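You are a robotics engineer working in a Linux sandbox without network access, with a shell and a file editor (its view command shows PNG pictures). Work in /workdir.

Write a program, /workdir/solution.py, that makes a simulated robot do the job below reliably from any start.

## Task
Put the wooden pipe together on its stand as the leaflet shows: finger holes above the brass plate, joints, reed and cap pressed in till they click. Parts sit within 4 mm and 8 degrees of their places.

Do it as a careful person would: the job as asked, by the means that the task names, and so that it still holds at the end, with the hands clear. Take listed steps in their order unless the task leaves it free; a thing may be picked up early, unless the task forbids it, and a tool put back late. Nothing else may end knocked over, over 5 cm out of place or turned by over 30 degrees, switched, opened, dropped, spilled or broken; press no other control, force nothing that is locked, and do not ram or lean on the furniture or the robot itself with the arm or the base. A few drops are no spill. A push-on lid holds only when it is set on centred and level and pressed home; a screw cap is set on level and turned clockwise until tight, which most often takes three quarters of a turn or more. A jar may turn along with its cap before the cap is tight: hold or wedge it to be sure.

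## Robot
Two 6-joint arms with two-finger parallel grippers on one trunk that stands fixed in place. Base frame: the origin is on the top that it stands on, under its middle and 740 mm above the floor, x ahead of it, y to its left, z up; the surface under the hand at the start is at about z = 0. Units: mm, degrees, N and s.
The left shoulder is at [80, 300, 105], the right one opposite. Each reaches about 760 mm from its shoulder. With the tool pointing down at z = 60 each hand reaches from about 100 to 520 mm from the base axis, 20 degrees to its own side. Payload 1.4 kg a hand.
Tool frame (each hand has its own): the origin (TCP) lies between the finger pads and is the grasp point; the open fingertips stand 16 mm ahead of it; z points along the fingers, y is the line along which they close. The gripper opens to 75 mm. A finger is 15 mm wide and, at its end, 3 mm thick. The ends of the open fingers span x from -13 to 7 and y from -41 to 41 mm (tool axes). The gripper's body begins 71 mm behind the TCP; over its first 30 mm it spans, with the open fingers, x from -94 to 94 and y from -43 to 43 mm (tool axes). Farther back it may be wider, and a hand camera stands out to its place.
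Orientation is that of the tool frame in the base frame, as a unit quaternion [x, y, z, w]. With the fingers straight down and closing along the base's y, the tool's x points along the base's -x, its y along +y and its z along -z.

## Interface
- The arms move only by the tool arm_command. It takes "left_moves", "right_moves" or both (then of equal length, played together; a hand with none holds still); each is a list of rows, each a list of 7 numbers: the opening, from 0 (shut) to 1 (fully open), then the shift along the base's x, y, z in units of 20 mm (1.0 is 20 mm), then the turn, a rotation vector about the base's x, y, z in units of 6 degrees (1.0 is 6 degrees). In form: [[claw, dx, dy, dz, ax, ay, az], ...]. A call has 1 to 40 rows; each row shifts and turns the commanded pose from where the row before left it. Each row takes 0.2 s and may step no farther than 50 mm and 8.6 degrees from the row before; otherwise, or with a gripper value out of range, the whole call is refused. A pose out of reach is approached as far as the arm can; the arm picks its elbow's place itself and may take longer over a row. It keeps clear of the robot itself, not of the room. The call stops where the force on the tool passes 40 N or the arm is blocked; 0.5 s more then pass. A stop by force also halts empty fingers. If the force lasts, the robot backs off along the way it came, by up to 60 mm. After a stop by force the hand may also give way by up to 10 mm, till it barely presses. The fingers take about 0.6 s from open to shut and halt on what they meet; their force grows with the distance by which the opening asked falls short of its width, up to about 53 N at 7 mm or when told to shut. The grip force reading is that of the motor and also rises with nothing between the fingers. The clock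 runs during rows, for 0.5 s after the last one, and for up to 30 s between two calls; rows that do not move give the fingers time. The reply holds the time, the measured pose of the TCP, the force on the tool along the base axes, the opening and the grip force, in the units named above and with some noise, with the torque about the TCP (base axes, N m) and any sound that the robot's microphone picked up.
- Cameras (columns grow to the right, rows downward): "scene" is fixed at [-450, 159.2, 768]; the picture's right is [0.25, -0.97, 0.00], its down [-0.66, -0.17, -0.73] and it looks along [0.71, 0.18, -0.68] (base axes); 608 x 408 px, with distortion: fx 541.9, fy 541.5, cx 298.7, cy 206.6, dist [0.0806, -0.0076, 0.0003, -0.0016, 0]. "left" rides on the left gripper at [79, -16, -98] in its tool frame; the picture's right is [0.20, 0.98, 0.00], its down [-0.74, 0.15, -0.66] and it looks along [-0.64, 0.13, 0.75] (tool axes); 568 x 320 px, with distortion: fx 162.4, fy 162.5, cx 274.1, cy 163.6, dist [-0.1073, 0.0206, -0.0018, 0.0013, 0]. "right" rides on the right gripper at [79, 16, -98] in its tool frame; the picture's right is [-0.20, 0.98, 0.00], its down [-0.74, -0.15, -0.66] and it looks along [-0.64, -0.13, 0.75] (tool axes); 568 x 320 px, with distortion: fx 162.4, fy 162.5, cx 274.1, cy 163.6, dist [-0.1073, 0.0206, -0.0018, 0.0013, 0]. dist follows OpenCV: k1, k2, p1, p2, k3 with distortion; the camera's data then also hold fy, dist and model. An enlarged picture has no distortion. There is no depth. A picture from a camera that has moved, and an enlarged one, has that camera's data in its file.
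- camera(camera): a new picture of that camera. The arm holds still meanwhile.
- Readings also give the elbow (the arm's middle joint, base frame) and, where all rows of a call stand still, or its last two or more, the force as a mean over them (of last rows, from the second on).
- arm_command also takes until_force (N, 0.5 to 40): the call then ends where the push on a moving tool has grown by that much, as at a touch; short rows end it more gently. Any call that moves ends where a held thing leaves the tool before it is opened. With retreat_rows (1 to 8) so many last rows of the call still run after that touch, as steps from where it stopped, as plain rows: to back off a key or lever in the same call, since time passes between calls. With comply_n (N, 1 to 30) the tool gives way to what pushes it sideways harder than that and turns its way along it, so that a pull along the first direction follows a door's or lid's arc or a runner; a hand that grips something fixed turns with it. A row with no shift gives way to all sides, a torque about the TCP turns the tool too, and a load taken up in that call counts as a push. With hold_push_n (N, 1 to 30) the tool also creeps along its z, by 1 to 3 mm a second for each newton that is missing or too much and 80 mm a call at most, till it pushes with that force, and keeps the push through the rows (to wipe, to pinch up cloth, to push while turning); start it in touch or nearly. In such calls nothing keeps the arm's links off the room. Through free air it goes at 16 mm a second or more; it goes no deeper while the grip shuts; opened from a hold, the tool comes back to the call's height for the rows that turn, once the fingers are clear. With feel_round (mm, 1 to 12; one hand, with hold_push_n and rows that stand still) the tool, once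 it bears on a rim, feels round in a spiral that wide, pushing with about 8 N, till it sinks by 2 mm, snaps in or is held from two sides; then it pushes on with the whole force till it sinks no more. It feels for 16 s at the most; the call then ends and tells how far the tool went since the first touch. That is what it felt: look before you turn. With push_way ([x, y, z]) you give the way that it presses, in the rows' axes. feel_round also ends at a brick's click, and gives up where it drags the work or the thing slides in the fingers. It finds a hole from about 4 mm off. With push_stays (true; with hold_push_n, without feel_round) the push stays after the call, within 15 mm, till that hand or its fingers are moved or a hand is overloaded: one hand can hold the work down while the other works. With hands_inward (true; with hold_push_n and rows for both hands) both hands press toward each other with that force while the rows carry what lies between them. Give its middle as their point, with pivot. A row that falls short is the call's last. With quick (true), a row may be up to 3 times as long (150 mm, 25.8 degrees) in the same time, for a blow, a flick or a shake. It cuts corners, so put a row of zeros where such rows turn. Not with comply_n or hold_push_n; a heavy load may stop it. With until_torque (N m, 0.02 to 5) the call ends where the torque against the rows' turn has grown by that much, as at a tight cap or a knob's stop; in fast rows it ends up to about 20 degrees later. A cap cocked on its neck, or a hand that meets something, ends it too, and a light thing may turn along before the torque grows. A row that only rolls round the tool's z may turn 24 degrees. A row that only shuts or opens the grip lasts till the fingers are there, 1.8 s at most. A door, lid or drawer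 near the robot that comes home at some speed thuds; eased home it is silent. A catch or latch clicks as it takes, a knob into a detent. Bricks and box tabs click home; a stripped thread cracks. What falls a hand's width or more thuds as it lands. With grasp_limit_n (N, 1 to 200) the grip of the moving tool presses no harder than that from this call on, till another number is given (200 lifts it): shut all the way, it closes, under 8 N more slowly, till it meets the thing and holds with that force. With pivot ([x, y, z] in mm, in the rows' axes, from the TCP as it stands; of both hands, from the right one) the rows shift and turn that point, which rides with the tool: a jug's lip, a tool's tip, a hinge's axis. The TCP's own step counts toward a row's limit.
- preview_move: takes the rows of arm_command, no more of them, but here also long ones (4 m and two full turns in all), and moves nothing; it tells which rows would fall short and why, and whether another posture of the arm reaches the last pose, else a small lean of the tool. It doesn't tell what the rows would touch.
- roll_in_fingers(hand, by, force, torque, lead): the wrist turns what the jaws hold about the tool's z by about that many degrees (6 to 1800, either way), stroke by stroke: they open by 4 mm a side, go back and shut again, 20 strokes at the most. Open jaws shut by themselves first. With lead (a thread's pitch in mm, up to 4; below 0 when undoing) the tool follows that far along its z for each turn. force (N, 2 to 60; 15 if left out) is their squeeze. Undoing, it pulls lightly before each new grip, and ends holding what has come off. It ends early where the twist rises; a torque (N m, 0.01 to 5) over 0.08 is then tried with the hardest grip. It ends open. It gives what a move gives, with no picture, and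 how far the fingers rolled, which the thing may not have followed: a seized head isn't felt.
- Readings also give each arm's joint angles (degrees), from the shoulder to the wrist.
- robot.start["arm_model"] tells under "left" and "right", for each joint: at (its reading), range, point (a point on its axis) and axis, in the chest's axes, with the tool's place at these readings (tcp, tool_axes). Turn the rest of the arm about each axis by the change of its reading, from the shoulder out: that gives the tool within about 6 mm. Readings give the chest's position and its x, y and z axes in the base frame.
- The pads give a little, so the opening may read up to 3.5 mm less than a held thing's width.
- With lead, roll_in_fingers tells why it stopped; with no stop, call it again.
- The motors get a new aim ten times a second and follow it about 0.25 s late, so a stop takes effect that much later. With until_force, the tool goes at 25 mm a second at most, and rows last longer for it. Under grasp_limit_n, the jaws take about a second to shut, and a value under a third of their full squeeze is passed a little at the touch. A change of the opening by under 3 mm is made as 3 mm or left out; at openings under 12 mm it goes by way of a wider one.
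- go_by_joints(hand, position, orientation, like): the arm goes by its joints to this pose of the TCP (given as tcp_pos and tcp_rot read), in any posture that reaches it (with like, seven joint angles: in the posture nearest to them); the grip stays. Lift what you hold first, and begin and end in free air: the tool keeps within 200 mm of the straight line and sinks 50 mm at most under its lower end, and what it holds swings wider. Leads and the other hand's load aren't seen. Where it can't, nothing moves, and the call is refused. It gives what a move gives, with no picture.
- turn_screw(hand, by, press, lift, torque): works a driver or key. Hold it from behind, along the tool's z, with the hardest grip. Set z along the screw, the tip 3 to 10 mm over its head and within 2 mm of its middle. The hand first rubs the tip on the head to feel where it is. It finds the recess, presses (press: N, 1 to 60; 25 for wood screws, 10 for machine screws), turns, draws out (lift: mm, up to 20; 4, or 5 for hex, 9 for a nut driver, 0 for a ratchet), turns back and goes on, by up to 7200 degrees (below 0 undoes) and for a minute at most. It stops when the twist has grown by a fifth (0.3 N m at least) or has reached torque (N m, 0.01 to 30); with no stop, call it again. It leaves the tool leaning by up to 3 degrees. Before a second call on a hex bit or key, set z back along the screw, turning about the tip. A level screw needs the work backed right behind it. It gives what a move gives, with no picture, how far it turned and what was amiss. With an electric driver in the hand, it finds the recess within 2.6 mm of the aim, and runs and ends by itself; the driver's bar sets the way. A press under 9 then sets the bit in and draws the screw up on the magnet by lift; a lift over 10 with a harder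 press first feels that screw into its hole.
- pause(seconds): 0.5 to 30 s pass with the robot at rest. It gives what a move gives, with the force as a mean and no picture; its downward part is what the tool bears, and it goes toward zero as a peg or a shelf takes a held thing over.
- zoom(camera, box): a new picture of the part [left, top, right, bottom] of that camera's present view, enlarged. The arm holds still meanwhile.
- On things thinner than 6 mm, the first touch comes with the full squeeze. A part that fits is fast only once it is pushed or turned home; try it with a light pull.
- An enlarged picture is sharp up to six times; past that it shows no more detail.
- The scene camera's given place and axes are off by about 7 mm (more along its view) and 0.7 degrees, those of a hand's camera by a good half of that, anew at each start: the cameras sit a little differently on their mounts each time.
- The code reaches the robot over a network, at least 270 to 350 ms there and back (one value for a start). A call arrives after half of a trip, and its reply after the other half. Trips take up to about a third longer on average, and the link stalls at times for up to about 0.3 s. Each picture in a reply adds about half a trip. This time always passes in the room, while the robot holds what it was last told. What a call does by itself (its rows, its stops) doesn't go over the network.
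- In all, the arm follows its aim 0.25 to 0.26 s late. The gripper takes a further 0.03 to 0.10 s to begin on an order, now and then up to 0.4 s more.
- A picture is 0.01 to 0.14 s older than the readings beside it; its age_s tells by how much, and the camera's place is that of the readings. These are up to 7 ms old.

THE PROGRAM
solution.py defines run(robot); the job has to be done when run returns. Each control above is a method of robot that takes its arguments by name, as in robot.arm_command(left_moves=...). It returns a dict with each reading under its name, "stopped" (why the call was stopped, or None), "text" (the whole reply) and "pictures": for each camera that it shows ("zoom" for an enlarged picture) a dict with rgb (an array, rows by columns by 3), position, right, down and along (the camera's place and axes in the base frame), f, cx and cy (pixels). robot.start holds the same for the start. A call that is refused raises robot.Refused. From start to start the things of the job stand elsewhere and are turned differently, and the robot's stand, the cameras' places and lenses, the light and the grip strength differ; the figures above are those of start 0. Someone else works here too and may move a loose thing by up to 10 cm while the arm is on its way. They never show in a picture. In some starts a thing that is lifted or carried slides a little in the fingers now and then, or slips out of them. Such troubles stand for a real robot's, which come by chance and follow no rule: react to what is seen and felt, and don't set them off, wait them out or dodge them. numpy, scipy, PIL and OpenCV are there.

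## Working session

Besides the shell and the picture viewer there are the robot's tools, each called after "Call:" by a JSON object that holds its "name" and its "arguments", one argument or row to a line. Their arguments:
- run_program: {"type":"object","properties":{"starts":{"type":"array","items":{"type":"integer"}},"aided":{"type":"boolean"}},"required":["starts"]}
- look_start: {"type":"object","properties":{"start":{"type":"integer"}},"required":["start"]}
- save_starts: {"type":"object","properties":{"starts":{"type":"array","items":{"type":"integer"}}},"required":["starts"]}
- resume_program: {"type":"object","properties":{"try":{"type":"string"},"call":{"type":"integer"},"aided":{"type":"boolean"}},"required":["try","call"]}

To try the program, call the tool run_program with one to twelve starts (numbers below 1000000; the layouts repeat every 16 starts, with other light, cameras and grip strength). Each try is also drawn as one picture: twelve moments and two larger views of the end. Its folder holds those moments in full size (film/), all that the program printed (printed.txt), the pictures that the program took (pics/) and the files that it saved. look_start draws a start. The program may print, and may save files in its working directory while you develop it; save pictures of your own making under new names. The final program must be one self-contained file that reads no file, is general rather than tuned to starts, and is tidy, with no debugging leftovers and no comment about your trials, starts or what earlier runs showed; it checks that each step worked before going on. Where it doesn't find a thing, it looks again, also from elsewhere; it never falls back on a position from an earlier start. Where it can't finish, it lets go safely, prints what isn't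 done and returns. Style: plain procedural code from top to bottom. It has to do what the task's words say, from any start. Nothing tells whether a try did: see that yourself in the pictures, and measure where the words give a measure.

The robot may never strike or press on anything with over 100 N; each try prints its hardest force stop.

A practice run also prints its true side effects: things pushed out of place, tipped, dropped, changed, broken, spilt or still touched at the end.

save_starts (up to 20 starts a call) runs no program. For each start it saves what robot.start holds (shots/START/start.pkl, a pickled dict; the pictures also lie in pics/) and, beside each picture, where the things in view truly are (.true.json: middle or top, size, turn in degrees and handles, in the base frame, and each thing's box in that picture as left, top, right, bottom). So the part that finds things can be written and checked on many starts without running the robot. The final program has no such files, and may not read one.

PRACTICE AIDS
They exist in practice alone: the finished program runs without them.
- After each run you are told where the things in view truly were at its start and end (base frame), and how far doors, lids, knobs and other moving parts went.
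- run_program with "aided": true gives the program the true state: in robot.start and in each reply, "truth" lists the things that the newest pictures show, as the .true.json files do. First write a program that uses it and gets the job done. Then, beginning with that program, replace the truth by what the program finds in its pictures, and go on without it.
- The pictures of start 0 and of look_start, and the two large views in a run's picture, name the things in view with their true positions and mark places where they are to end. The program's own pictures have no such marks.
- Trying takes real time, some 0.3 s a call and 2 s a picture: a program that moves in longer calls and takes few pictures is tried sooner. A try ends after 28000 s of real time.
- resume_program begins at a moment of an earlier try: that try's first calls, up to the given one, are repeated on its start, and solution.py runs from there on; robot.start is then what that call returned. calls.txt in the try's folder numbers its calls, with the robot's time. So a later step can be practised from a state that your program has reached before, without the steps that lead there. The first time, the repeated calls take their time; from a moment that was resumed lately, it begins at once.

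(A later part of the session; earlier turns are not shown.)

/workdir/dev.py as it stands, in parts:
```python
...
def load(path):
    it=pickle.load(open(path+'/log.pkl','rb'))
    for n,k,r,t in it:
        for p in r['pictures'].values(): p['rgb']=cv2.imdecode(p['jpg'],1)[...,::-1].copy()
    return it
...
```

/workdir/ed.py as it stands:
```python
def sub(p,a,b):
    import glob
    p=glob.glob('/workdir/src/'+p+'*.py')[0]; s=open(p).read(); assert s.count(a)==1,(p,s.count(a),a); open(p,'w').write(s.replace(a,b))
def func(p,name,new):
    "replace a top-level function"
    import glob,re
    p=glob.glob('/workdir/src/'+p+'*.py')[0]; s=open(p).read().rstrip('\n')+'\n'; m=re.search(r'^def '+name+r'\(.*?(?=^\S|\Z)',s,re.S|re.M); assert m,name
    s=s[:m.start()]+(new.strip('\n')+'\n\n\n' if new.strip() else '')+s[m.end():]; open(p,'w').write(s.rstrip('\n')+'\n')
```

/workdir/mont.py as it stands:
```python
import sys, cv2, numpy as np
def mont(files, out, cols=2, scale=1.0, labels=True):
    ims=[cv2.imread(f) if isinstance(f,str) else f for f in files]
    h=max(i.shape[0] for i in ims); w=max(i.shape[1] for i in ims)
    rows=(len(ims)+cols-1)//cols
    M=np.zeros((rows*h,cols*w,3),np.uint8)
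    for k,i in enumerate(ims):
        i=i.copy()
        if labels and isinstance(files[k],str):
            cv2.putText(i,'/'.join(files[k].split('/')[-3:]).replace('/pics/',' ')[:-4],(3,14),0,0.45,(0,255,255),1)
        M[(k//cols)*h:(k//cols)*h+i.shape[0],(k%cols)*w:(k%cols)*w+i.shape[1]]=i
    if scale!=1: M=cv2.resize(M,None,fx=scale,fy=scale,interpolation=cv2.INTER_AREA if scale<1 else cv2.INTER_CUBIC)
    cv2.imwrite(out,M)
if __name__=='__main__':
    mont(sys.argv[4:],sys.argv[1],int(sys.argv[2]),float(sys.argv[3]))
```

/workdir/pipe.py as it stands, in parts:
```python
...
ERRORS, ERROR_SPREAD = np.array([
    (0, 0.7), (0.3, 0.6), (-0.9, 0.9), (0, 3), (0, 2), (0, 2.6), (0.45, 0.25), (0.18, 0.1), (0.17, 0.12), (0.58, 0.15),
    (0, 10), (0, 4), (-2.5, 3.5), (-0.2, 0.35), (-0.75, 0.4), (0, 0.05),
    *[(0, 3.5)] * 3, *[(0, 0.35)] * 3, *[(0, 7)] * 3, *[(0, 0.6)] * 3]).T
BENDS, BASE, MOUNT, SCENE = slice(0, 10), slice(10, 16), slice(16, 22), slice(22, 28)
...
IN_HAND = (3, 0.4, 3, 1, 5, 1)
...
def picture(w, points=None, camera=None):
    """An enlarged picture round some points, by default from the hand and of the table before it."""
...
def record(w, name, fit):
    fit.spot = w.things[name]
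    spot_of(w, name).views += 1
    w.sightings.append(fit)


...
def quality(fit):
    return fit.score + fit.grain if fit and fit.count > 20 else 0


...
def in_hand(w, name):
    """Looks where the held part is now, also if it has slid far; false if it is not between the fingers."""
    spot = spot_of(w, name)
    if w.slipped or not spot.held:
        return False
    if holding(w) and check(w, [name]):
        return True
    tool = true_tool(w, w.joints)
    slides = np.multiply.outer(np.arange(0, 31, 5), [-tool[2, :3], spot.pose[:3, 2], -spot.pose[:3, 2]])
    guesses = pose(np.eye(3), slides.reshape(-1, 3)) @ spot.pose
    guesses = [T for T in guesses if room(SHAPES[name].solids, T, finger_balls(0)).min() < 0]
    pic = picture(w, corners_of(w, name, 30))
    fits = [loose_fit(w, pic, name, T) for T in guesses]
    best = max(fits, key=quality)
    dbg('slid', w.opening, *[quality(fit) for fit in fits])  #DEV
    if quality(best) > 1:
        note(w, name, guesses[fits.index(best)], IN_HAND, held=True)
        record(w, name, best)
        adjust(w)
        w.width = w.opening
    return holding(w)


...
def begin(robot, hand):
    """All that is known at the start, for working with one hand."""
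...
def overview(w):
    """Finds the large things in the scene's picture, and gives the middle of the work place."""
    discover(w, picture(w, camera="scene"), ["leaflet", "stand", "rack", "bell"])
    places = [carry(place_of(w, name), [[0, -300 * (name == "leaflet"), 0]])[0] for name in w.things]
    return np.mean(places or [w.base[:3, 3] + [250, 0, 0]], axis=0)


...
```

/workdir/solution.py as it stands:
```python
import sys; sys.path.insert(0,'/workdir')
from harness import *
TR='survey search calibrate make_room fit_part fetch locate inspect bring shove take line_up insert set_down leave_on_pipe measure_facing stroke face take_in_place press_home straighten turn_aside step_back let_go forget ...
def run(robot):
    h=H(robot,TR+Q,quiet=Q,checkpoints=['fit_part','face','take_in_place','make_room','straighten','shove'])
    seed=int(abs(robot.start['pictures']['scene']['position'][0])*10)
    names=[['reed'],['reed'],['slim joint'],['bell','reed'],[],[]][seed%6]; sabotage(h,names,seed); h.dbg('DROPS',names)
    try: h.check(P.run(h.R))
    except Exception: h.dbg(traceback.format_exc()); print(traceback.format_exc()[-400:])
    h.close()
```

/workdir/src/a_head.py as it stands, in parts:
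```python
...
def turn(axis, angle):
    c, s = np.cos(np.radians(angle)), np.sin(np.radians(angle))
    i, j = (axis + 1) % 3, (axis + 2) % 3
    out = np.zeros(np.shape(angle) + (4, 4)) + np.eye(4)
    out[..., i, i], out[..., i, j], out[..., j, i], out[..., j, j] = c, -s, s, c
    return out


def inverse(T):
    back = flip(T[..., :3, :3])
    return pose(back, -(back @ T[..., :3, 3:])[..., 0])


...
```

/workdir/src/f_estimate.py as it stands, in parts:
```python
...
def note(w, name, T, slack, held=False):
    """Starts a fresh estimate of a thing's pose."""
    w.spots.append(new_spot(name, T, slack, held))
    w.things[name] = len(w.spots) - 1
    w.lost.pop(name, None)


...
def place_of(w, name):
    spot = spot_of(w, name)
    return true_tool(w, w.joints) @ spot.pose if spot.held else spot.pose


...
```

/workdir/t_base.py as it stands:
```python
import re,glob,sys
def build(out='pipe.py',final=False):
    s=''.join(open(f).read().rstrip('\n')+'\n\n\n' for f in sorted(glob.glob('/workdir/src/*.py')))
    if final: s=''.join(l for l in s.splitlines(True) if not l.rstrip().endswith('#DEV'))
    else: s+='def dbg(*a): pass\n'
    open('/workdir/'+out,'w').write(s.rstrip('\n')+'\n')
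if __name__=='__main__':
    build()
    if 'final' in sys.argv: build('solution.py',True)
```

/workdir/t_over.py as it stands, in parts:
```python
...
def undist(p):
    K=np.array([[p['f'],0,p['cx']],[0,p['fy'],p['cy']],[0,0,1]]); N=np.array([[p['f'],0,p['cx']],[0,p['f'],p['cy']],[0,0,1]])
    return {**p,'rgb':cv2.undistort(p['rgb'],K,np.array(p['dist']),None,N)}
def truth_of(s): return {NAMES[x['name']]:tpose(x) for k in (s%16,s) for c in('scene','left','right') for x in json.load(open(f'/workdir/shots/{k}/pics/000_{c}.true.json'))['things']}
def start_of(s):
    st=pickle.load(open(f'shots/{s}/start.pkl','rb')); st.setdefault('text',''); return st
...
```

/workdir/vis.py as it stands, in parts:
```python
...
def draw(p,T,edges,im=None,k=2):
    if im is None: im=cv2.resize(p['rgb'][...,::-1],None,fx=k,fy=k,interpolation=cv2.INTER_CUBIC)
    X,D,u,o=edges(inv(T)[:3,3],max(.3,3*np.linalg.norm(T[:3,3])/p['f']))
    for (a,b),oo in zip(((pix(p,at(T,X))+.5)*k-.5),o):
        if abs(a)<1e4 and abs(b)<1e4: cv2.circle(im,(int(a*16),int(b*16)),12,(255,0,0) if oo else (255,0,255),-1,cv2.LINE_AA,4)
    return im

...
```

```bash
cd /workdir; cat t_util.py; python3 - <<'E'
from ed import *
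sub('l_','''    best = max(fits, key=quality)
''','''    best = np.argmax([quality(fit) for fit in fits])
''')
sub('l_','''    if quality(best) > 1:
        note(w, name, guesses[fits.index(best)], IN_HAND, held=True)
        record(w, name, best)
''','''    if quality(fits[best]) > 1:
        note(w, name, guesses[best], IN_HAND, held=True)
        record(w, name, fits[best])
''')
E
grep -n "\.index(\| in fits\b.*==\|\.remove(" src/*.py; grep -v "recheck\|travel(\|lower\| bear " runs/027_start69/trace.txt | cut -c1-170 | head -120
```

```text
import sys,pickle,json; sys.path.insert(0,'/workdir')
import numpy as np, cv2
import pipe as P
from pipe import *
from dev import load
from mont import mont
np.set_printoptions(suppress=True,linewidth=220,precision=1,sign=' ',floatmode='fixed')
cv2.setNumThreads(1)
NAMES={'pipe stand':'stand','joint rack':'rack','pipe bell':'bell','wide ferrule':'wide ferrule','narrow ferrule':'narrow ferrule','thick pipe joint':'thick joint','slim pipe joint':'slim joint','cane reed':'reed','reed cap':'cap','leaflet':'leaflet'}
def tpose(t):
    n=NAMES[t['name']]; return shift(*t['centre'])@turn(Z,t['yaw'])@turn(Y,t['tilt'])@shift(0,0,-t['size'][2]/2)
def truth(s):
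    return {NAMES[x['name']]:tpose(x) for c in('scene','left','right') for x in json.load(open(f'/workdir/shots/{s%16}/pics/000_{c}.true.json'))['things']}
def cpose(p): return pose(Rotation.from_matrix(np.array([p['right'],p['down'],p['along']]).T).as_matrix(),p['position'])
def rpose(r,h): return pose(Rotation.from_quat(r[h+'_tcp_rot']).as_matrix(),r[h+'_tcp_pos'])
def world(start,h):
    side=1 if h=='left' else -1; w=SimpleNamespace(hand=h,side=side,base=shift(60,300*side,105),errors=ERRORS.copy(),spread=np.diag(ERROR_SPREAD**2),spots=[],things={},lost={},sightings=[],opening=75,idle=np.zeros((0,4)))
    w.mount=inverse(rpose(start,h))@cpose(start['pictures'][h]); w.scene=cpose(start['pictures']['scene']); w.joints=solve_joints(rpose(start,h),w.base); return w
def dots(im,uv,c,k=1,r=.7):
    for a,b in (uv+.5)*k-.5:
        if abs(a)<1e4 and abs(b)<1e4: cv2.circle(im,(int(a*16),int(b*16)),int(r*16),c,-1,cv2.LINE_AA,4)
def draw(w,pic,names=None,k=1,balls=False,im=None,seen=None,c=(255,0,0)):
    if im is None: im=cv2.resize(pic.rgb[...,::-1],None,fx=k,fy=k,interpolation=cv2.INTER_CUBIC)
    C=camera_of(w,pic.joints,pic.by_hand)
    for n in (w.things if names is None else names):
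        S=expect(w,pic,spot_of(w,n))[0] if seen is None else seen
        pts,d,sh=shown_edges(w,pic,n,S); dots(im,pixels(pic,carry(S,pts)),c,k)
    if balls:
        B=robot_balls(w,pic.joints,pic.opening); c=carry(inverse(C),B[:,:3])
        for p,uv,r in zip(c,pixels(pic,c),B[:,3]):
            if p[2]>r+10: cv2.circle(im,tuple(int(v*k) for v in uv),int(k*r*pic.focal/p[2]),(0,255,0),1,cv2.LINE_AA)
    return im
   0    0.0 DROPS [reed]
   1    0.0 seek leaflet 1.22 0.72 0.35 0.21 0.80 T[506.7 -49.0   0.0]
   1    0.0 seek rack 1.28 0.61 0.38 0.42 1.00 T[ 538.3 -426.2    0.0]
   1    0.0 seek stand 1.61 0.78 0.55 0.40 0.81 T[ 230.6 -346.2    0.0]
   1    0.0 seek bell 1.47 0.71 0.34 0.60 1.00 T[ 374.7 -203.7    0.0]
   2    0.0 seek leaflet 1.20 0.71 0.35 0.21 0.81 T[506.9 -49.0   0.0]
   2    0.0 seek rack 1.30 0.63 0.38 0.42 1.00 T[ 538.3 -426.8    0.0]
   2    0.0 seek stand 1.53 0.67 0.59 0.40 0.78 T[ 231.5 -348.4    0.0]
   2    0.0 seek bell 1.44 0.69 0.34 0.60 1.00 T[ 376.5 -196.6    0.0]
   2    0.0 survey([ 305.9 -263.2    0.0])
   3    6.1   search([leaflet,stand],[ 305.9 -263.2    0.0],250,20)
   5   10.4     go_look([ 320.0 -280.0    0.0],280,fn) -> True
   6   10.4     observe(<pic>) -> [bell]
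   8   14.1     go_look([ 200.0 -400.0    0.0],280,fn) -> True
   9   14.1     observe(<pic>) -> [stand,bell]
  11   19.6     go_look([ 160.0 -120.0    0.0],280,fn) -> True
  12   19.6     observe(<pic>) -> [bell]
  14   25.0     go_look([ 200.0 -400.0    0.0],280,fn) -> True
  15   25.0     observe(<pic>) -> [stand,bell]
  17   32.0     go_look([480.0 -40.0   0.0],280,fn) -> True
  18   32.0     observe(<pic>) -> []
  20   38.9     go_look([ 200.0 -400.0    0.0],280,fn) -> True
  21   38.9     observe(<pic>) -> [stand,bell]
  24   56.9     go_look([   0.0 -160.0    0.0],280,fn) -> True
  25   56.9     observe(<pic>) -> []
  28   79.7     go_look([ 560.0 -160.0    0.0],280,fn) -> True
  29   79.7     observe(<pic>) -> [bell]
  31   87.4     go_look([   0.0 -440.0    0.0],280,fn) -> True
  32   87.4     observe(<pic>) -> []
  34   91.0     go_look([ 200.0 -360.0    0.0],280,fn) -> True
  35   91.0     observe(<pic>) -> [stand]
  37   96.0     go_look([ 160.0 -320.0    0.0],280,fn) -> True
  38   96.0     observe(<pic>) -> [stand,bell]
  38   96.0     seek leaflet 0.64 0.38 0.16 0.14 0.64 T[ 658.6 -217.8    0.0]
  40   99.8     go_look([ 160.0 -400.0    0.0],280,fn) -> True
  41   99.8     observe(<pic>) -> [stand]
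  43  104.9     go_look([ 160.0 -160.0    0.0],280,fn) -> True
  44  104.9     observe(<pic>) -> [bell]
  46  111.9     go_look([ 560.0 -520.0    0.0],280,fn) -> True
  47  111.9     observe(<pic>) -> []
  49  118.4     go_look([320.0 120.0   0.0],280,fn) -> True
  50  118.4     observe(<pic>) -> []
  50  118.4     seek leaflet 0.53 0.29 0.12 0.17 0.66 T[475.1  99.9   0.0]
  52  124.5     go_look([ 200.0 -400.0    0.0],280,fn) -> True
  53  124.5     observe(<pic>) -> [stand,bell]
  55  130.5     go_look([ 320.0 -760.0    0.0],280,fn) -> True
  56  130.5     observe(<pic>) -> []
  59  144.6     go_look([ -40.0 -240.0    0.0],280,fn) -> True
  60  144.6     observe(<pic>) -> []
  63  156.7     go_look([ 440.0 -200.0    0.0],280,fn) -> True
  64  156.7     observe(<pic>) -> []
  66  161.7     go_look([ 200.0 -400.0    0.0],280,fn) -> True
  67  161.7     observe(<pic>) -> [stand,bell]
  67  161.7    -> False
  68  161.7   seek leaflet 1.22 0.66 0.33 0.32 0.83 T[540.4  44.8   0.0]
  68  161.7   seek rack 1.29 0.61 0.38 0.42 1.00 T[ 538.4 -426.0    0.0]
  68  161.7   seek stand 1.56 0.70 0.51 0.49 1.00 T[ 237.0 -322.2    0.0]
  68  161.7   seek bell 1.48 0.74 0.33 0.59 1.00 T[ 393.6 -129.4    0.0]
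  68  161.7   search([leaflet,stand],[ 313.5 -229.8   -0.0],250,20)
  70  172.2     go_look([ 320.0 -240.0    0.0],280,fn) -> True
  71  172.2     observe(<pic>) -> [bell]
  73  176.8     go_look([ 240.0 -400.0    0.0],280,fn) -> True
  74  176.8     observe(<pic>) -> [stand,bell]
  76  181.5     go_look([ 200.0 -400.0    0.0],280,fn) -> True
  77  181.5     observe(<pic>) -> [stand,bell]
  79  186.7     go_look([160.0 -40.0   0.0],280,fn) -> True
  80  186.7     observe(<pic>) -> [bell]
  82  194.2     go_look([ 560.0 -360.0    0.0],280,fn) -> True
  83  194.2     observe(<pic>) -> []
  87  212.5     go_look([   0.0 -120.0    0.0],280,fn) -> True
  88  212.5     observe(<pic>) -> []
  90  222.8     go_look([ 200.0 -400.0    0.0],280,fn) -> True
  91  222.8     observe(<pic>) -> [stand]
  94  234.4     go_look([480.0   0.0   0.0],280,fn) -> True
  95  234.4     observe(<pic>) -> []
  97  240.8     go_look([ 240.0 -400.0    0.0],280,fn) -> True
  98  240.8     observe(<pic>) -> [stand,bell]
 100  246.7     go_look([ 600.0 -200.0    0.0],280,fn) -> True
 101  246.7     observe(<pic>) -> []
 104  258.1     go_look([-120.0 -320.0    0.0],280,fn) -> True
 105  258.1     observe(<pic>) -> []
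 107  262.9     go_look([ 200.0 -400.0    0.0],280,fn) -> True
 108  262.9     observe(<pic>) -> [stand]
 111  274.1     go_look([480.0 -80.0   0.0],280,fn) -> True
 112  274.1     observe(<pic>) -> []
 112  274.1     seek leaflet 0.45 0.22 0.09 0.19 0.70 T[613.0  71.3   0.0]
 115  285.5     go_look([ 200.0 -360.0    0.0],280,fn) -> True
 116  285.5     observe(<pic>) -> [stand]
 118  290.7     go_look([ 440.0 -200.0    0.0],280,fn) -> True
 119  290.7     observe(<pic>) -> [bell]
 121  297.7     go_look([  0.0 120.0   0.0],280,fn) -> True
 122  297.7     observe(<pic>) -> []
 124  304.7     go_look([ 200.0 -360.0    0.0],280,fn) -> True
 125  304.7     observe(<pic>) -> [stand,bell]
 130  345.4     go_look([-240.0 -160.0    0.0],280,fn) -> True
 131  345.4     observe(<pic>) -> []
 137  392.3     go_look([  80.0 -760.0    0.0],280,fn) -> True
 138  392.3     observe(<pic>) -> []
 140  401.6     go_look([ 320.0 -160.0    0.0],280,fn) -> True
 141  401.6     observe(<pic>) -> [stand,bell]
 141  401.6    -> False
 142  401.6   seek leaflet 1.71 0.81 0.50 0.57 0.86 T[569.9 125.5   0.0]
 142  401.6   seek rack 1.32 0.63 0.38 0.44 1.00 T[ 538.7 -427.8    0.0]
 142  401.6   seek stand 1.58 0.73 0.50 0.50 1.00 T[ 241.6 -305.5    0.0]
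 142  401.6   seek bell 1.50 0.77 0.33 0.59 1.00 T[ 395.3 -130.8    0.0]
 142  401.6   search([leaflet,stand],[ 386.2 -245.7    0.0],250,20)
 142  401.6    -> True
 142  401.6   calibrate()
 144  407.2     go_look([ 242.1 -301.7   34.5],260,fn) -> True
 145  407.2     observe(<pic>) -> [stand,bell]
 145  407.2     seek wide ferrule 0.67 0.30 0.19 0.26 1.00 T[417.7  50.0   0.0]
 145  407.2     seek narrow ferrule 2.04 0.59 0.83 0.88 1.00 T[ 259.9 -243.0    0.0]
 147  417.0     go_look([ 222.0 -384.7   34.5],260,fn) -> True
 148  417.0     observe(<pic>) -> [stand]
 148  417.0     seek thick joint 0.88 0.46 0.32 0.15 0.85 T[  60.1 -900.8   15.9]
 148  417.0     seek cap 0.93 0.43 0.33 0.24 1.00 T[  90.5 -343.7   12.0]
 148  417.0     seek wide ferrule 0.70 0.28 0.18 0.35 1.00 T[  91.4 -380.8    0.0]
 150  426.0     go_look([ 220.8 -389.2   34.5],260,fn) -> True
 151  426.0     observe(<pic>) -> [stand,bell]
 151  426.0     seek thick joint 0.81 0.48 0.20 0.18 0.82 T[ 490.8 -563.3   15.9]
```

View /workdir/runs/027_start69/film.png

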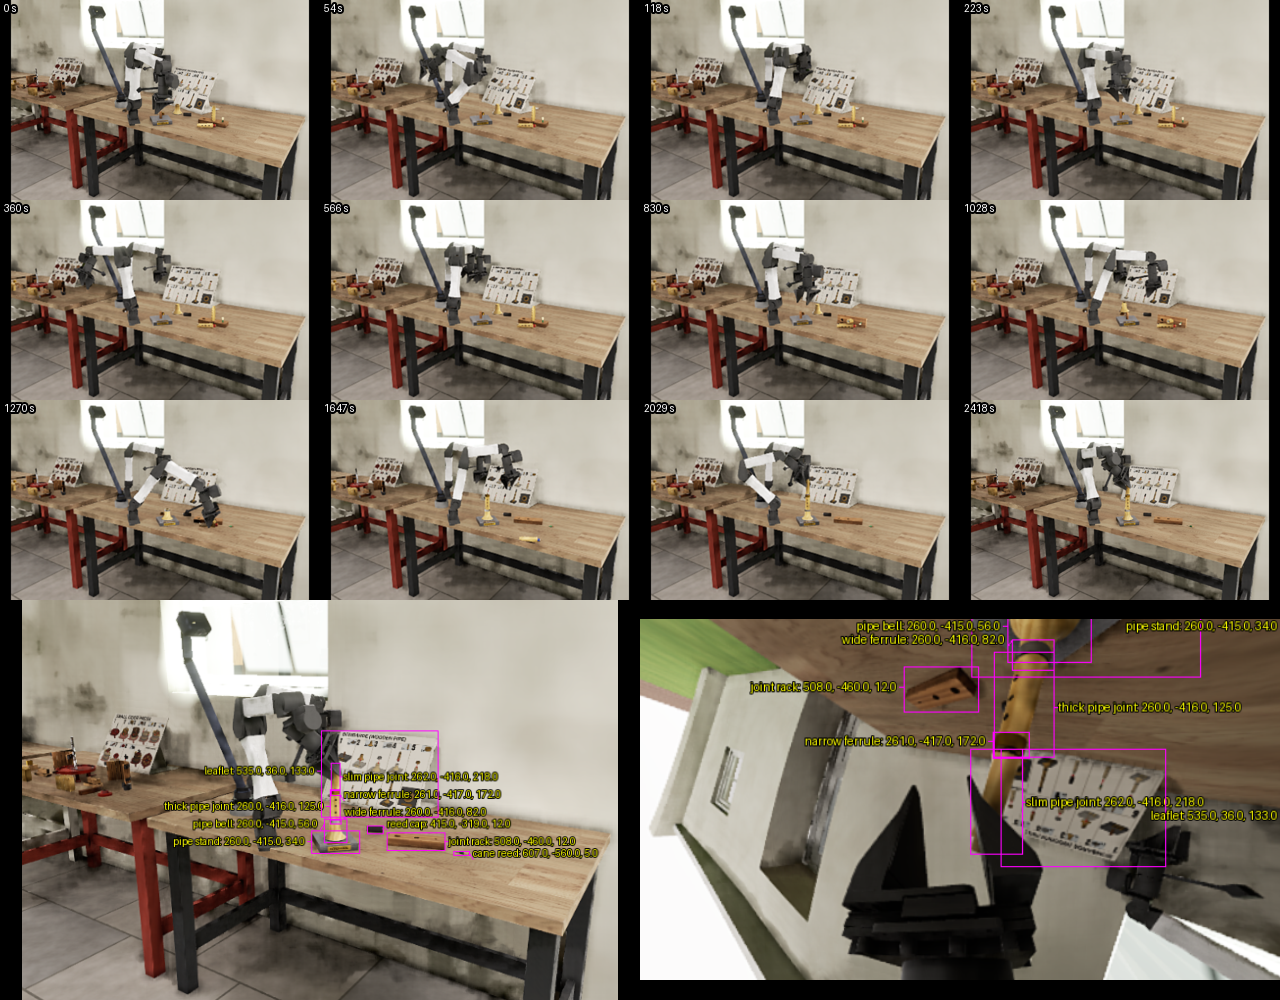

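```bash
cd /workdir; python3 - <<'E'
import json
for s in (69,5):
    for x in json.load(open(f'shots/{s}/pics/000_scene.true.json'))['things']: print(s,x['name'],x['centre'],x['yaw'],x['size'])
E
sed -n 1,70p runs/027_start69/calls.txt | cut -c1-150 | grep -v "preview\|zoom" | head -40
```

```text
69 pipe stand [222.0, -395.0, 34.0] 1.0 [120.0, 120.0, 68.0]
69 pipe bell [367.0, -245.0, 32.0] -37.0 [70.0, 70.0, 64.0]
69 wide ferrule [16.0, -134.0, 6.0] 84.0 [34.0, 34.0, 12.0]
69 narrow ferrule [260.0, -251.0, 6.0] 77.0 [29.0, 29.0, 12.0]
69 thick pipe joint [463.0, -549.0, 15.0] 77.0 [31.0, 31.0, 107.0]
69 slim pipe joint [526.0, -494.0, 61.0] -77.0 [26.0, 26.0, 107.0]
69 cane reed [569.0, -533.0, 33.0] -42.0 [12.0, 10.0, 43.0]
69 reed cap [415.0, -319.0, 12.0] 160.0 [24.0, 24.0, 53.0]
69 joint rack [526.0, -494.0, 12.0] -42.0 [170.0, 56.0, 24.0]
69 leaflet [499.0, -82.0, 133.0] -61.0 [420.0, 193.0, 265.0]
5 pipe stand [222.0, -395.0, 34.0] 1.0 [120.0, 120.0, 68.0]
5 pipe bell [367.0, -245.0, 32.0] -37.0 [70.0, 70.0, 64.0]
5 wide ferrule [16.0, -134.0, 6.0] 84.0 [34.0, 34.0, 12.0]
5 narrow ferrule [260.0, -251.0, 6.0] 77.0 [29.0, 29.0, 12.0]
5 thick pipe joint [463.0, -549.0, 15.0] 77.0 [31.0, 31.0, 107.0]
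5 slim pipe joint [526.0, -494.0, 61.0] -77.0 [26.0, 26.0, 107.0]
5 cane reed [569.0, -533.0, 33.0] -42.0 [12.0, 10.0, 43.0]
5 reed cap [415.0, -319.0, 12.0] 160.0 [24.0, 24.0, 53.0]
5 joint rack [526.0, -494.0, 12.0] -42.0 [170.0, 56.0, 24.0]
5 leaflet [499.0, -82.0, 133.0] -61.0 [420.0, 193.0, 265.0]
3 6.1 s arm_command
5 10.4 s arm_command
8 14.1 s arm_command
11 19.6 s arm_command
14 25.0 s arm_command
17 32.0 s arm_command
20 38.9 s arm_command
23 53.5 s arm_command
24 56.9 s arm_command
27 72.5 s arm_command
28 79.7 s arm_command
31 87.4 s arm_command
34 91.0 s arm_command
37 96.0 s arm_command
40 99.8 s arm_command
43 104.9 s arm_command
46 111.9 s arm_command
49 118.4 s arm_command
52 124.5 s arm_command
55 130.5 s arm_command
58 141.2 s arm_command
59 144.6 s arm_command
62 154.4 s arm_command
63 156.7 s arm_command
66 161.7 s arm_command
70 172.2 s arm_command
```

```bash
cd /workdir; python3 t_base.py; cat > t_o1.py <<'E'
from t_over import *
s=int(sys.argv[1]); st=start_of(s); tr=truth_of(s); hand='left' if tr['stand'][1,3]>0 else 'right'
pipe.dbg=lambda *a: print(*[x[:3,3] if isinstance(x,np.ndarray) and x.shape==(4,4) else '%.2f'%x if isinstance(x,float) else x for x in a])
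R=SimpleNamespace(start=st,zoom=lambda camera,box:{'pictures':{'zoom':undist(st['pictures'][camera])}})
w=begin(R,hand); c=overview(w); print(w.errors[SCENE])
for n in w.things: print(n,place_of(w,n)[:3,3],tr[n][:3,3])
pic=picture(w,camera='scene'); im=draw(w,pic,k=2,c=(0,255,0))
w.errors=ERRORS
for n in ('leaflet','stand','rack','bell'):
    T=tr[n]@(turn(Z,90) if n=='leaflet' else np.eye(4)); draw(w,pic,[n],k=2,im=im,seen=inverse(w.scene)@T,c=(0,0,255))
cv2.imwrite('tmp/m.png',im)
E
OMP_NUM_THREADS=1 python3 t_o1.py 69; awk '$2>1100 && $2<1650' runs/027_start69/trace.txt | grep -v "recheck\|lower\| bear \|seek\|askew\|observe" | cut -c1-170 | head -130
```

```text
seek leaflet 1.10 0.65678275 0.31 0.18371002 0.81 [512.0 -45.6   0.0]
seek rack 1.15 0.53357106 0.34 0.396371 1.00 [ 540.8 -423.1    0.0]
seek stand 1.64 0.78331923 0.60 0.36384666 0.79 [ 228.2 -357.1    0.0]
seek bell 1.29 0.55662286 0.28 0.64961314 1.00 [ 384.1 -172.7    0.0]
[ 0.0  0.0 -1.8 -0.3  0.2 -0.0]
stand [ 227.5 -357.2    0.0] [ 222.0 -395.0    0.0]
 459 1103.3       gripped 32.10 [-0.0 -0.0  0.1  0.1 -0.4 -0.1]
 459 1103.3      -> True
 459 1103.3     bring(bell,<ns>)
 464 1111.0       travel([-30.3 -15.3 113.3  64.8  -0.7  -6.2]) -> True
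 466 1111.0       insert(bell,301.28)
 466 1111.0         line_up(bell,301.28,75.00)
 468 1111.0           miss [  1.2  -0.8 -12.6   0.3   0.5  -0.2]
 471 1117.3          -> True
 487 1138.1         inserted bell 24.13 [0.0 0.0]
 487 1138.1        -> True
 487 1138.1       leave_on_pipe(bell)
 489 1142.0   inspect(bell,20)
 491 1145.5       travel([ 12.2 -19.4 130.6  44.0  29.8  12.6]) -> True
 491 1145.5     go_look([ 255.5 -409.3   56.4],177.50,fn) -> True
 494 1150.1       travel([-68.9  -9.2 124.5  46.1 -39.0 -52.2]) -> True
 494 1150.1     go_look([ 255.4 -410.3   54.0],177.50,fn) -> True
 495 1150.1    -> True
 495 1150.1   on pipe bell [-1.3  0.8 -0.8] tilt 0.41
 495 1150.1  -> True
 495 1150.1 CHECKPOINT 495 fit_part
 495 1150.1 fit_part(wide ferrule)
 495 1150.1   fetch(wide ferrule)
 495 1150.1     locate(wide ferrule)
 495 1150.1       inspect(wide ferrule)
 498 1166.6           travel([132.8  -2.0 122.5  53.9  -2.3  -9.6]) -> True
 498 1166.6         go_look([  13.3 -130.9    5.8],147.99,fn) -> True
 499 1166.6           travel([ 74.1  -7.9 122.8  59.4 -10.8 -13.3]) -> False
 501 1180.1           travel([129.2 -25.5 137.2  60.0  -1.4 -62.0]) -> True
 501 1180.1         go_look([  13.6 -130.6    5.9],147.99,fn) -> True
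 502 1180.1        -> True
 502 1180.1      -> True
 502 1180.1     plan wide ferrule -1.41 pick -1.02 put -0.40 spin 235 az 335 tilt 22.50 roll 0 h [ 8.0  1.0 11.5  2.5] feasible 125 297
 502 1180.1     take(wide ferrule,T[ 2.0  2.8 19.2])
 505 1184.4       travel([ 92.9 -25.0 136.0  62.4 -23.5 -81.2]) -> True
 512 1192.7       gripped 32.80 [ 0.2  0.1 -0.0  0.0  0.3 -0.1]
 512 1192.7      -> True
 512 1192.7     bring(wide ferrule,<ns>)
 518 1206.9       travel([-31.7 -23.8 121.8  57.0  -2.5  -7.3]) -> True
 520 1206.9       insert(wide ferrule,101.13)
 520 1206.9         line_up(wide ferrule,101.13,70.00)
 522 1206.9           miss [  3.0  -1.6 -10.0  -0.2  -0.1   0.1]
 525 1211.2           miss [ 0.4  0.3  0.4  0.3 -0.2 -0.3]
 528 1215.6          -> True
 537 1226.4         inserted wide ferrule 51.39 [0.0 0.0]
 537 1226.4        -> True
 537 1226.4       leave_on_pipe(wide ferrule)
 539 1230.2   inspect(wide ferrule,20)
 541 1232.7       travel([  0.7 -13.1 116.4  56.4  20.0  23.4]) -> True
 541 1232.7     go_look([ 255.3 -408.4   81.5],147.99,fn) -> True
 544 1237.3       travel([-71.4  -4.4 117.4  54.2 -34.7 -32.1]) -> True
 544 1237.3     go_look([ 255.4 -409.2   80.8],147.99,fn) -> True
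 545 1237.3    -> True
 545 1237.3   on pipe wide ferrule [ 0.2 -0.5 -0.2] tilt 0.43
 545 1237.3  -> True
 545 1237.3 CHECKPOINT 545 fit_part
 545 1237.3 fit_part(thick joint)
 545 1237.3   fetch(thick joint)
 545 1237.3     locate(thick joint)
 545 1237.3       inspect(thick joint)
 547 1241.8           travel([-40.0  10.2 100.0  26.2 -12.8  53.4]) -> True
 547 1241.8         go_look([ 458.0 -547.7   15.0],184.53,fn) -> True
 548 1241.8         holes thick joint 349 0.12 0.56 3
 550 1247.4           travel([-34.3  17.3  86.1  33.3   5.5 -43.0]) -> True
 550 1247.4         go_look([ 458.0 -547.6   14.9],184.53,fn) -> True
 551 1247.4         holes thick joint 182 0.55 0.21 2
 551 1247.4        -> True
 551 1247.4      -> True
 551 1247.4     plan thick joint -2.66 pick -0.68 put -1.98 spin 0.02 az 5 tilt 67.50 roll 180 h [42 -2  5  0] feasible 27 653
 551 1247.4     take(thick joint,T[-3.9 -0.0 45.8])
 554 1252.2       travel([-34.0  29.7  81.2  43.2  -6.3 -16.5]) -> True
 556 1252.2      -> False
 556 1252.2     locate(thick joint)
 556 1252.2       inspect(thick joint)
 558 1256.0           travel([-29.9  31.5  67.1  50.4  -5.8  26.5]) -> True
 558 1256.0         go_look([ 461.1 -536.0   14.9],184.53,fn) -> True
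 559 1256.0         holes thick joint 258 0.82 0.69 3
 559 1256.0         holes at -102.90 yaw 76.05 stand 1.10
 561 1260.3           travel([-32.7  28.0  68.8  48.6   5.8 -40.0]) -> True
 561 1260.3         go_look([ 464.0 -529.0   14.9],184.53,fn) -> True
 562 1260.3        -> True
 562 1260.3      -> True
 562 1260.3     plan thick joint -2.73 pick -0.75 put -1.98 spin 102.87 az 5 tilt 67.50 roll 180 h [42 -2  5  0] feasible 21 652
 562 1260.3     take(thick joint,T[ 0.9 -3.8 45.8])
 565 1265.5       travel([-31.8  28.1  83.8  41.6  -6.3 -16.1]) -> True
 574 1275.2       gripped 27.70 [-0.7  0.1  0.8  0.2  0.3  0.2]
 574 1275.2      -> True
 574 1275.2     bring(thick joint,<ns>)
 579 1286.1       travel([-83.2 -32.0 149.2  55.8 -66.9  92.0]) -> True
 581 1286.1       insert(thick joint,-96.77)
 581 1286.1         line_up(thick joint,-96.77,70.00)
 583 1286.1           miss [  0.4  -1.3 -10.6   0.2  -0.2  -0.3]
 587 1293.3          -> True
 598 1307.8         eased [-0.1  0.5 -1.0  0.1 -0.7  0.2] F [-4.3 -1.3  3.0]
 598 1307.8         inserted thick joint 54.59 [0.0 0.0]
 598 1307.8        -> True
 598 1307.8       leave_on_pipe(thick joint)
 600 1311.6   inspect(thick joint,20)
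 602 1320.4       travel([  4.0 -20.5 113.2  61.7  41.1  48.8]) -> True
 602 1320.4     go_look([ 255.1 -408.6  131.8],184.53,fn) -> True
 603 1320.4     holes thick joint 352 0.07 0.19 1
 605 1325.7       travel([-60.2 -25.8 112.2  62.0 -18.8 -44.2]) -> True
 605 1325.7     go_look([ 255.9 -409.7  133.8],184.53,fn) -> True
 606 1325.7     holes thick joint 2 1.11 0.86 3
 606 1325.7     holes at 1.80 yaw -95.01 stand 1.07
 606 1325.7    -> True
 606 1325.7   on pipe thick joint [ 1.1 -0.2 10.9] tilt 0.99
 606 1325.7   CHECKPOINT 606 face
 606 1325.7   face(thick joint)
 606 1325.7     measure_facing([thick joint])
 608 1328.4         travel([-69.0 -40.6 113.8  62.9 -31.5 -42.4]) -> True
 608 1328.4       go_look([ 255.9 -408.1  134.7],170,fn) -> True
 609 1328.4       holes thick joint 0 1.21 0.88 3
 609 1328.4       holes at -0.28 yaw -95.29 stand 1.08
 610 1328.4       holes thick joint 6 0.41 0.21 3
 612 1331.6         travel([-63.1 -24.5 115.3  55.4 -26.8 -35.6]) -> True
 612 1331.6       go_look([ 255.9 -408.1  134.7],170,fn) -> True
 613 1331.6       holes thick joint 1 1.22 0.89 3
 613 1331.6       holes at 0.53 yaw -94.76 stand 1.07
 614 1331.6       holes thick joint 9 0.13 0.27 1
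 614 1331.6       yaws [-95.3 -94.8] stand 1.07
 614 1331.6      -> [thick joint]
 614 1331.6     facing error 96.10
 614 1331.6     stroke(thick joint,96.10)
 614 1331.6       stroke 96.10 2.08 az 15 tilt 30.00
 614 1331.6       take(thick joint,T[-4.1 -1.1 45.3])
 617 1339.7         travel([-11.1 -21.2 112.3  74.7  29.9  65.5]) -> True
 626 1349.2         gripped 28.60 [-0.6 -0.4  0.5  0.2 -0.1  0.1]
 626 1349.2        -> True
 632 1360.5       turned [-1.2  0.2  0.1 -0.1  0.2 -0.1] F [ 0.9 -2.3  0.7]
 634 1364.4      -> True
```

View /workdir/tmp/m.png

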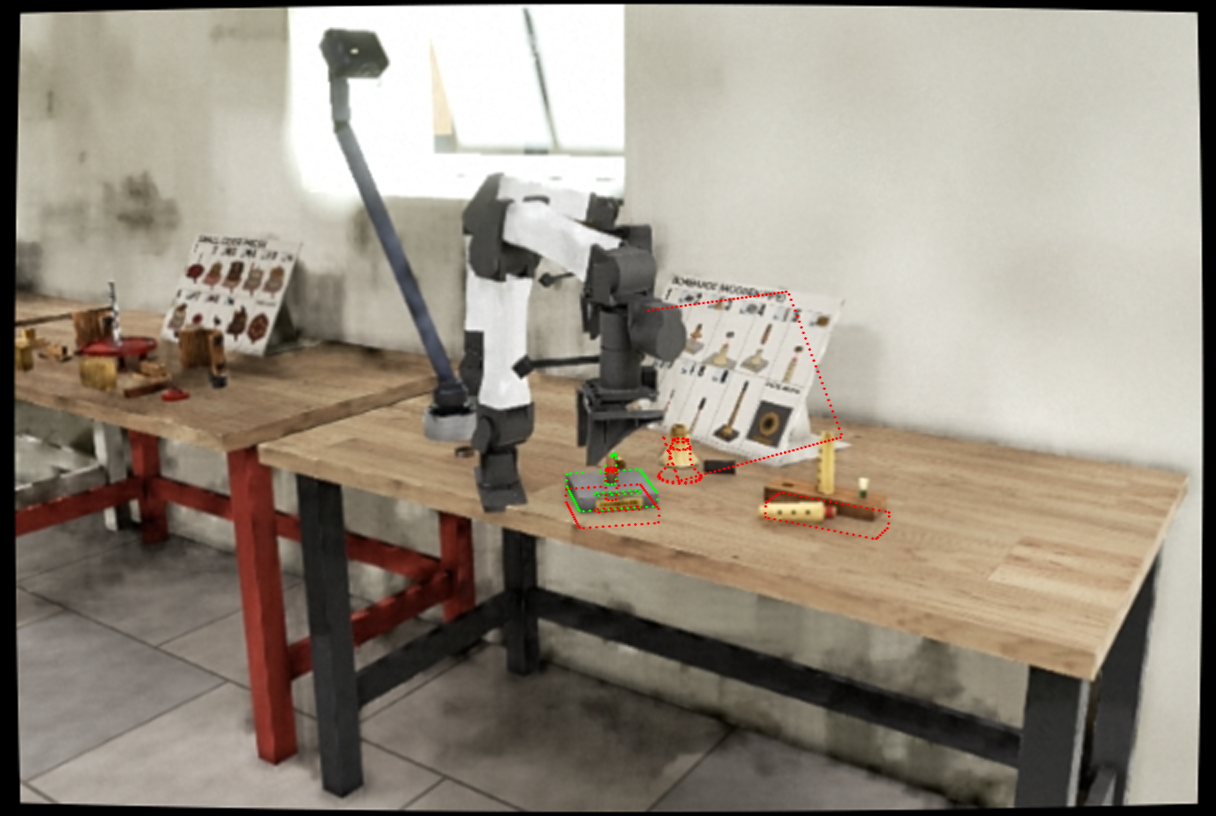

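```bash
cd /workdir; awk '$2>1400 && $2<1700' runs/027_start69/trace.txt | grep -v "recheck\|lower\| bear \|askew\|observe\|holes \|go_look\|miss " | cut -c1-170 | head -150; awk '$2>400 && $2<1100' runs/027_start69/trace.txt | grep "search\|calibrate\|forget\|make_room\|inspect\|TEXT" | cut -c1-150
```

```text
 657 1400.1   inspect(thick joint,20)
 659 1403.5       travel([  4.8 -31.6 113.9  62.5  34.4  52.1]) -> True
 662 1408.5       travel([-59.7 -25.6 115.6  61.5 -29.9 -58.3]) -> True
 663 1408.5    -> True
 663 1408.5   on pipe thick joint [ 0.8 -0.8  0.5] tilt 2.25
 663 1408.5   CHECKPOINT 663 face
 663 1408.5   face(thick joint)
 663 1408.5     measure_facing([thick joint])
 665 1411.6         travel([-46.6  -0.6  90.5  74.8 -27.2 -77.2]) -> True
 667 1411.6       yaws [2.0 2.0] stand 1.08
 667 1411.6      -> [thick joint]
 667 1411.6     facing error -0.95
 667 1411.6    -> True
 667 1411.6  -> True
 667 1411.6 CHECKPOINT 667 fit_part
 667 1411.6 fit_part(narrow ferrule)
 667 1411.6   fetch(narrow ferrule)
 667 1411.6     locate(narrow ferrule)
 667 1411.6       inspect(narrow ferrule)
 669 1417.7           travel([ 39.4   0.7 121.5  51.1  -0.7  -9.5]) -> True
 672 1420.9           travel([  7.0   1.7 120.7  47.8  -2.9 -27.1]) -> True
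 673 1420.9        -> True
 673 1420.9      -> True
 673 1420.9     plan narrow ferrule -1.57 pick -0.83 put -0.74 spin 195 az 335 tilt 30.00 roll 0 h [ 8.0  1.0 11.5  2.5] feasible 244 59
 673 1420.9     take(narrow ferrule,T[ 4.7  1.3 18.9])
 676 1425.7       travel([ -6.5 -22.1 136.9  58.0 -29.6 -80.3]) -> True
 685 1435.9       gripped 27.70 [ 1.0 -0.5  0.7  0.1 -0.1  0.6]
 685 1435.9      -> True
 685 1435.9     bring(narrow ferrule,<ns>)
 690 1444.9       travel([-31.3 -25.7 103.5  69.6  -3.5  -7.2]) -> True
 692 1444.9       insert(narrow ferrule,141.08)
 692 1444.9         line_up(narrow ferrule,141.08,113.00)
 697 1451.0          -> True
 706 1461.9         inserted narrow ferrule 94.58 [0.0 0.0]
 706 1461.9        -> True
 706 1461.9       leave_on_pipe(narrow ferrule)
 708 1465.8   inspect(narrow ferrule,20)
 710 1468.2       travel([ -9.2 -23.3 106.0  61.7  29.8  28.4]) -> True
 713 1472.2       travel([-57.6 -11.4 104.5  65.0 -27.2 -33.8]) -> True
 714 1472.2    -> True
 714 1472.2   on pipe narrow ferrule [ 1.5 -2.2 -0.7] tilt 1.22
 714 1472.2  -> True
 714 1472.2 CHECKPOINT 714 fit_part
 714 1472.2 fit_part(slim joint)
 714 1472.2   turn_aside(arr(23,))
 714 1472.2     stroke(thick joint,-11.49)
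 714 1472.2       stroke -11.49 0.54 az 335 tilt 52.50
 714 1472.2       take(thick joint,T[-4.7  2.2 71.5])
 718 1481.7         travel([-39.7 -60.4 136.3  48.5 -11.7 -12.5]) -> True
 724 1488.3         gripped 27.10 [ 1.3 -0.2 -0.9  0.1  0.2 -0.0]
 724 1488.3        -> True
 727 1491.7       turned [ 0.1  0.2  0.0 -0.2 -0.2  0.2] F [-1.9 -2.1 -0.3]
 729 1495.5      -> True
 729 1495.5     measure_facing([thick joint])
 731 1500.9         travel([-47.0   8.3  88.9  79.5 -21.2 -66.9]) -> True
 733 1500.9       yaws [-9.1 -8.2] stand 1.06
 733 1500.9      -> [thick joint]
 733 1500.9   fetch(slim joint)
 733 1500.9     locate(slim joint)
 733 1500.9       locate(rack)
 733 1500.9         search({..},[ 326.3 -342.4],120,14)
 735 1505.0             travel([-12.6   5.2  82.6  79.8  -2.1 -65.0]) -> True
 736 1505.0           seek rack 1.80 0.61 0.54 0.93 1.00 T[ 503.6 -454.3    0.0]
 736 1505.0           seek slim joint 0.59 0.24 0.09 0.37 0.98 T[ 479.3 -473.8    7.0]
 738 1509.1             travel([-18.9  17.3  75.2  51.4   0.1 -68.0]) -> True
 739 1509.1           seek slim joint 0.42 0.17 0.05 0.30 1.00 T[ 520.2 -505.4    7.0]
 741 1515.8             travel([-27.0  30.6  56.4  60.6 -12.9  40.7]) -> True
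 742 1515.8           seek slim joint 0.64 0.30 0.14 0.27 1.00 T[ 542.1 -447.2    7.0]
 744 1518.7             travel([-20.7  41.2  36.5  70.7  -4.8  38.2]) -> True
 745 1518.7           seek slim joint 0.63 0.30 0.13 0.28 1.00 T[ 560.6 -444.5    7.0]
 747 1521.9             travel([-33.1  36.3  46.4  75.6 -17.4  14.1]) -> True
 748 1521.9           seek slim joint 0.79 0.36 0.17 0.36 0.98 T[ 506.7 -474.1    7.0]
 750 1525.0             travel([-30.9  34.3  41.7  74.0 -31.1  17.8]) -> True
 751 1525.0           seek slim joint 0.82 0.32 0.22 0.40 1.00 T[ 511.1 -471.8    7.0]
 753 1530.5             travel([-23.5  32.0  45.5  72.5   0.4 -62.6]) -> True
 754 1530.5           seek slim joint 0.86 0.39 0.19 0.39 1.00 T[ 426.9 -447.1    7.0]
 756 1535.9             travel([-23.2  29.9  53.2  69.0 -10.2  23.2]) -> True
 757 1535.9           seek slim joint 0.65 0.29 0.14 0.32 0.97 T[ 524.3 -472.5    7.0]
 759 1538.9             travel([-30.1  29.7  56.4  66.1 -21.2  22.9]) -> True
 760 1538.9           seek slim joint 0.72 0.33 0.20 0.28 1.00 T[ 504.9 -462.7    7.0]
 762 1545.9             travel([ -18.4   25.9   62.0   73.8   -9.1 -101.0]) -> True
 763 1545.9           seek slim joint 0.43 0.18 0.03 0.32 1.00 T[ 430.8 -436.4    7.0]
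 765 1548.9             travel([-24.2  21.0  63.3  68.4  -9.8 -91.0]) -> True
 766 1548.9           seek slim joint 0.49 0.23 0.04 0.33 1.00 T[ 432.3 -438.8    7.0]
 768 1552.0             travel([-25.9  35.1  45.1  69.3 -16.0 -89.4]) -> True
 769 1552.0           seek slim joint 0.46 0.22 0.02 0.30 1.00 T[ 547.2 -518.2    7.0]
 771 1560.7             travel([-19.6  27.4  57.7  62.2  12.0  87.7]) -> True
 772 1560.7           seek slim joint 0.51 0.21 0.06 0.35 1.00 T[ 460.0 -398.6    7.0]
 774 1564.3             travel([-26.0  28.7  48.6  65.4  -9.3  46.4]) -> True
 775 1564.3           seek slim joint 0.70 0.33 0.15 0.31 1.00 T[ 542.7 -444.9    7.0]
 775 1564.3          -> False
 775 1564.3         inspect(rack)
 777 1567.3             travel([-18.5  23.8  65.6  57.8   1.6  46.0]) -> True
 780 1572.8             travel([-25.4  29.2  66.4  54.2  -9.4 -50.1]) -> True
 781 1572.8          -> True
 781 1572.8        -> True
 781 1572.8       search({..},[ 326.3 -342.4],120,14)
 783 1575.7           travel([-18.0  32.2  50.0  77.3  -7.0 -76.3]) -> True
 784 1575.7         seek slim joint 0.49 0.21 0.04 0.35 1.00 T[ 435.5 -430.7    7.0]
 786 1583.6           travel([-25.2  36.2  45.6  75.0   4.1  68.0]) -> True
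 787 1583.6         seek slim joint 0.62 0.27 0.13 0.32 1.00 T[ 566.1 -450.7    7.0]
 789 1589.8           travel([-20.2  40.0  39.4  73.9  13.5 -43.1]) -> True
 790 1589.8         seek slim joint 0.51 0.20 0.08 0.32 1.00 T[ 474.2 -484.1    7.0]
 792 1595.1           travel([-25.3  41.8  33.3  77.4 -16.3  32.0]) -> True
 793 1595.1         seek slim joint 0.79 0.35 0.12 0.45 1.00 T[ 436.3 -427.4    7.0]
 795 1598.0           travel([-21.1  40.7  35.6  80.6 -13.9  22.4]) -> True
 796 1598.0         seek slim joint 0.61 0.26 0.18 0.25 1.00 T[ 509.4 -405.1    7.0]
 798 1603.2           travel([-20.7  34.8  47.3  72.6   0.5 -55.5]) -> True
 799 1603.2         seek slim joint 0.76 0.32 0.16 0.41 1.00 T[ 429.4 -441.8    7.0]
 801 1606.3           travel([-16.1  30.8  51.0  72.9   1.3 -67.1]) -> True
 802 1606.3         seek slim joint 0.76 0.27 0.19 0.43 1.00 T[ 429.4 -443.6    7.0]
 804 1609.6           travel([-23.0  29.1  52.0  72.2   5.9 -53.7]) -> True
 805 1609.6         seek slim joint 0.49 0.23 0.06 0.28 1.00 T[ 465.0 -489.6    7.0]
 807 1612.8           travel([ -7.7  31.7  51.7  81.9   3.2 -55.4]) -> True
 808 1612.8         seek slim joint 0.78 0.36 0.17 0.35 0.98 T[ 507.3 -475.1    7.0]
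 810 1620.7           travel([-21.8  42.1  39.3  77.5   4.4  80.5]) -> True
 811 1620.7         seek slim joint 0.52 0.27 0.03 0.33 1.00 T[ 574.8 -456.5    7.0]
 813 1627.9           travel([-21.6  38.3  40.4  69.9   3.9 -60.6]) -> True
 814 1627.9         seek slim joint 0.42 0.17 0.04 0.30 1.00 T[ 532.8 -510.2    7.0]
 816 1631.2           travel([-15.6  35.2  46.6  80.3  -6.3 -74.4]) -> True
 817 1631.2         seek slim joint 0.60 0.20 0.09 0.45 1.00 T[ 431.4 -443.5    7.0]
 819 1638.1           travel([-26.1  27.4  48.2  75.2  -7.6  49.1]) -> True
 820 1638.1         seek slim joint 0.70 0.23 0.09 0.54 1.00 T[ 433.2 -424.7    7.0]
 822 1640.9           travel([-25.3  38.0  35.2  74.1  -6.1  57.1]) -> True
 823 1640.9         seek slim joint 0.66 0.27 0.15 0.34 1.00 T[ 554.4 -441.7    7.0]
 823 1640.9        -> False
 823 1640.9       search({..},[ 326.3 -342.4],120,14)
 825 1644.5           travel([-9.9 10.8 72.6 78.1 -0.9 57.6]) -> True
 826 1644.5         seek slim joint 0.77 0.37 0.25 0.20 0.63 T[ 457.5 -399.1   13.6]
 826 1644.5         seek slim joint 0.74 0.41 0.25 0.12 0.89 T[ 541.0 -446.5   37.6]
 826 1644.5         seek slim joint 0.77 0.42 0.32 0.06 0.64 T[ 213.7 -434.3   35.6]
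 828 1651.5           travel([ -1.4 -17.6 109.2  75.8  -2.8 -22.9]) -> True
 829 1651.5         seek slim joint 0.57 0.27 0.17 0.18 1.00 T[ 234.4 -333.6    0.0]
 829 1651.5         seek slim joint 0.88 0.46 0.16 0.36 0.83 T[ 557.6 -494.7   37.6]
 829 1651.5         seek slim joint 0.88 0.42 0.32 0.20 0.61 T[ 179.7 -446.4   35.6]
 831 1660.0           travel([-43.1  12.7  80.3  76.2   1.6  67.0]) -> True
 832 1660.0         seek slim joint 1.16 0.56 0.41 0.28 0.85 T[ 360.6 -691.5   13.6]
 832 1660.0         seek slim joint 0.58 0.20 0.15 0.33 0.68 T[ 499.4 -466.9   37.6]
 832 1660.0         seek slim joint 0.85 0.34 0.26 0.36 1.00 T[ 341.8 -453.9   35.6]
 832 1660.0        -> True
 832 1660.0       inspect(slim joint)
 834 1664.9           travel([-53.1  33.6  64.4  53.0   5.1  65.7]) -> True
 837 1671.5           travel([-52.6  39.8  53.5  46.7  -2.1 -54.2]) -> True
 838 1671.5        -> True
 838 1671.5      -> True
 838 1671.5     plan slim joint -inf pick -inf put -inf spin 0.24 az 5 tilt 0.00 roll 0 h [42 -2  7  0] feasible 37 127
 838 1671.5     relay -2.93 T[ 358.0 -456.8   12.0]
 838 1671.5     take(slim joint,T[-5.7 -0.0 53.5])
 841 1678.4       travel([-54.4  46.3  53.8  52.0 -11.9 -26.5]) -> True
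 843 1678.4      -> False
 142  401.6   search([leaflet,stand],[ 386.2 -245.7    0.0],250,20)
 142  401.6   calibrate()
 166  455.7   search({..},[ 386.2 -245.7    0.0],300,20)
 209  574.4   inspect(rack)
 218  584.9   forget(rack)
 218  584.9   inspect(slim joint)
 227  597.6   forget(slim joint)
 227  597.6   inspect(thick joint)
 233  606.1   search({..},[ 386.2 -245.7    0.0],300,20)
 297  796.4   search({..},[ 386.2 -245.7    0.0],300,20)
 361  957.3 CHECKPOINT 361 make_room
 361  957.3 make_room()
 361  957.3     inspect(stand)
 387  995.9     inspect(stand)
 393 1001.2       inspect(bell)
 402 1013.2       forget(bell)
 402 1013.2       search({..},[ 361.7 -240.4    0.3],120,14)
 444 1084.2       inspect(bell)
```

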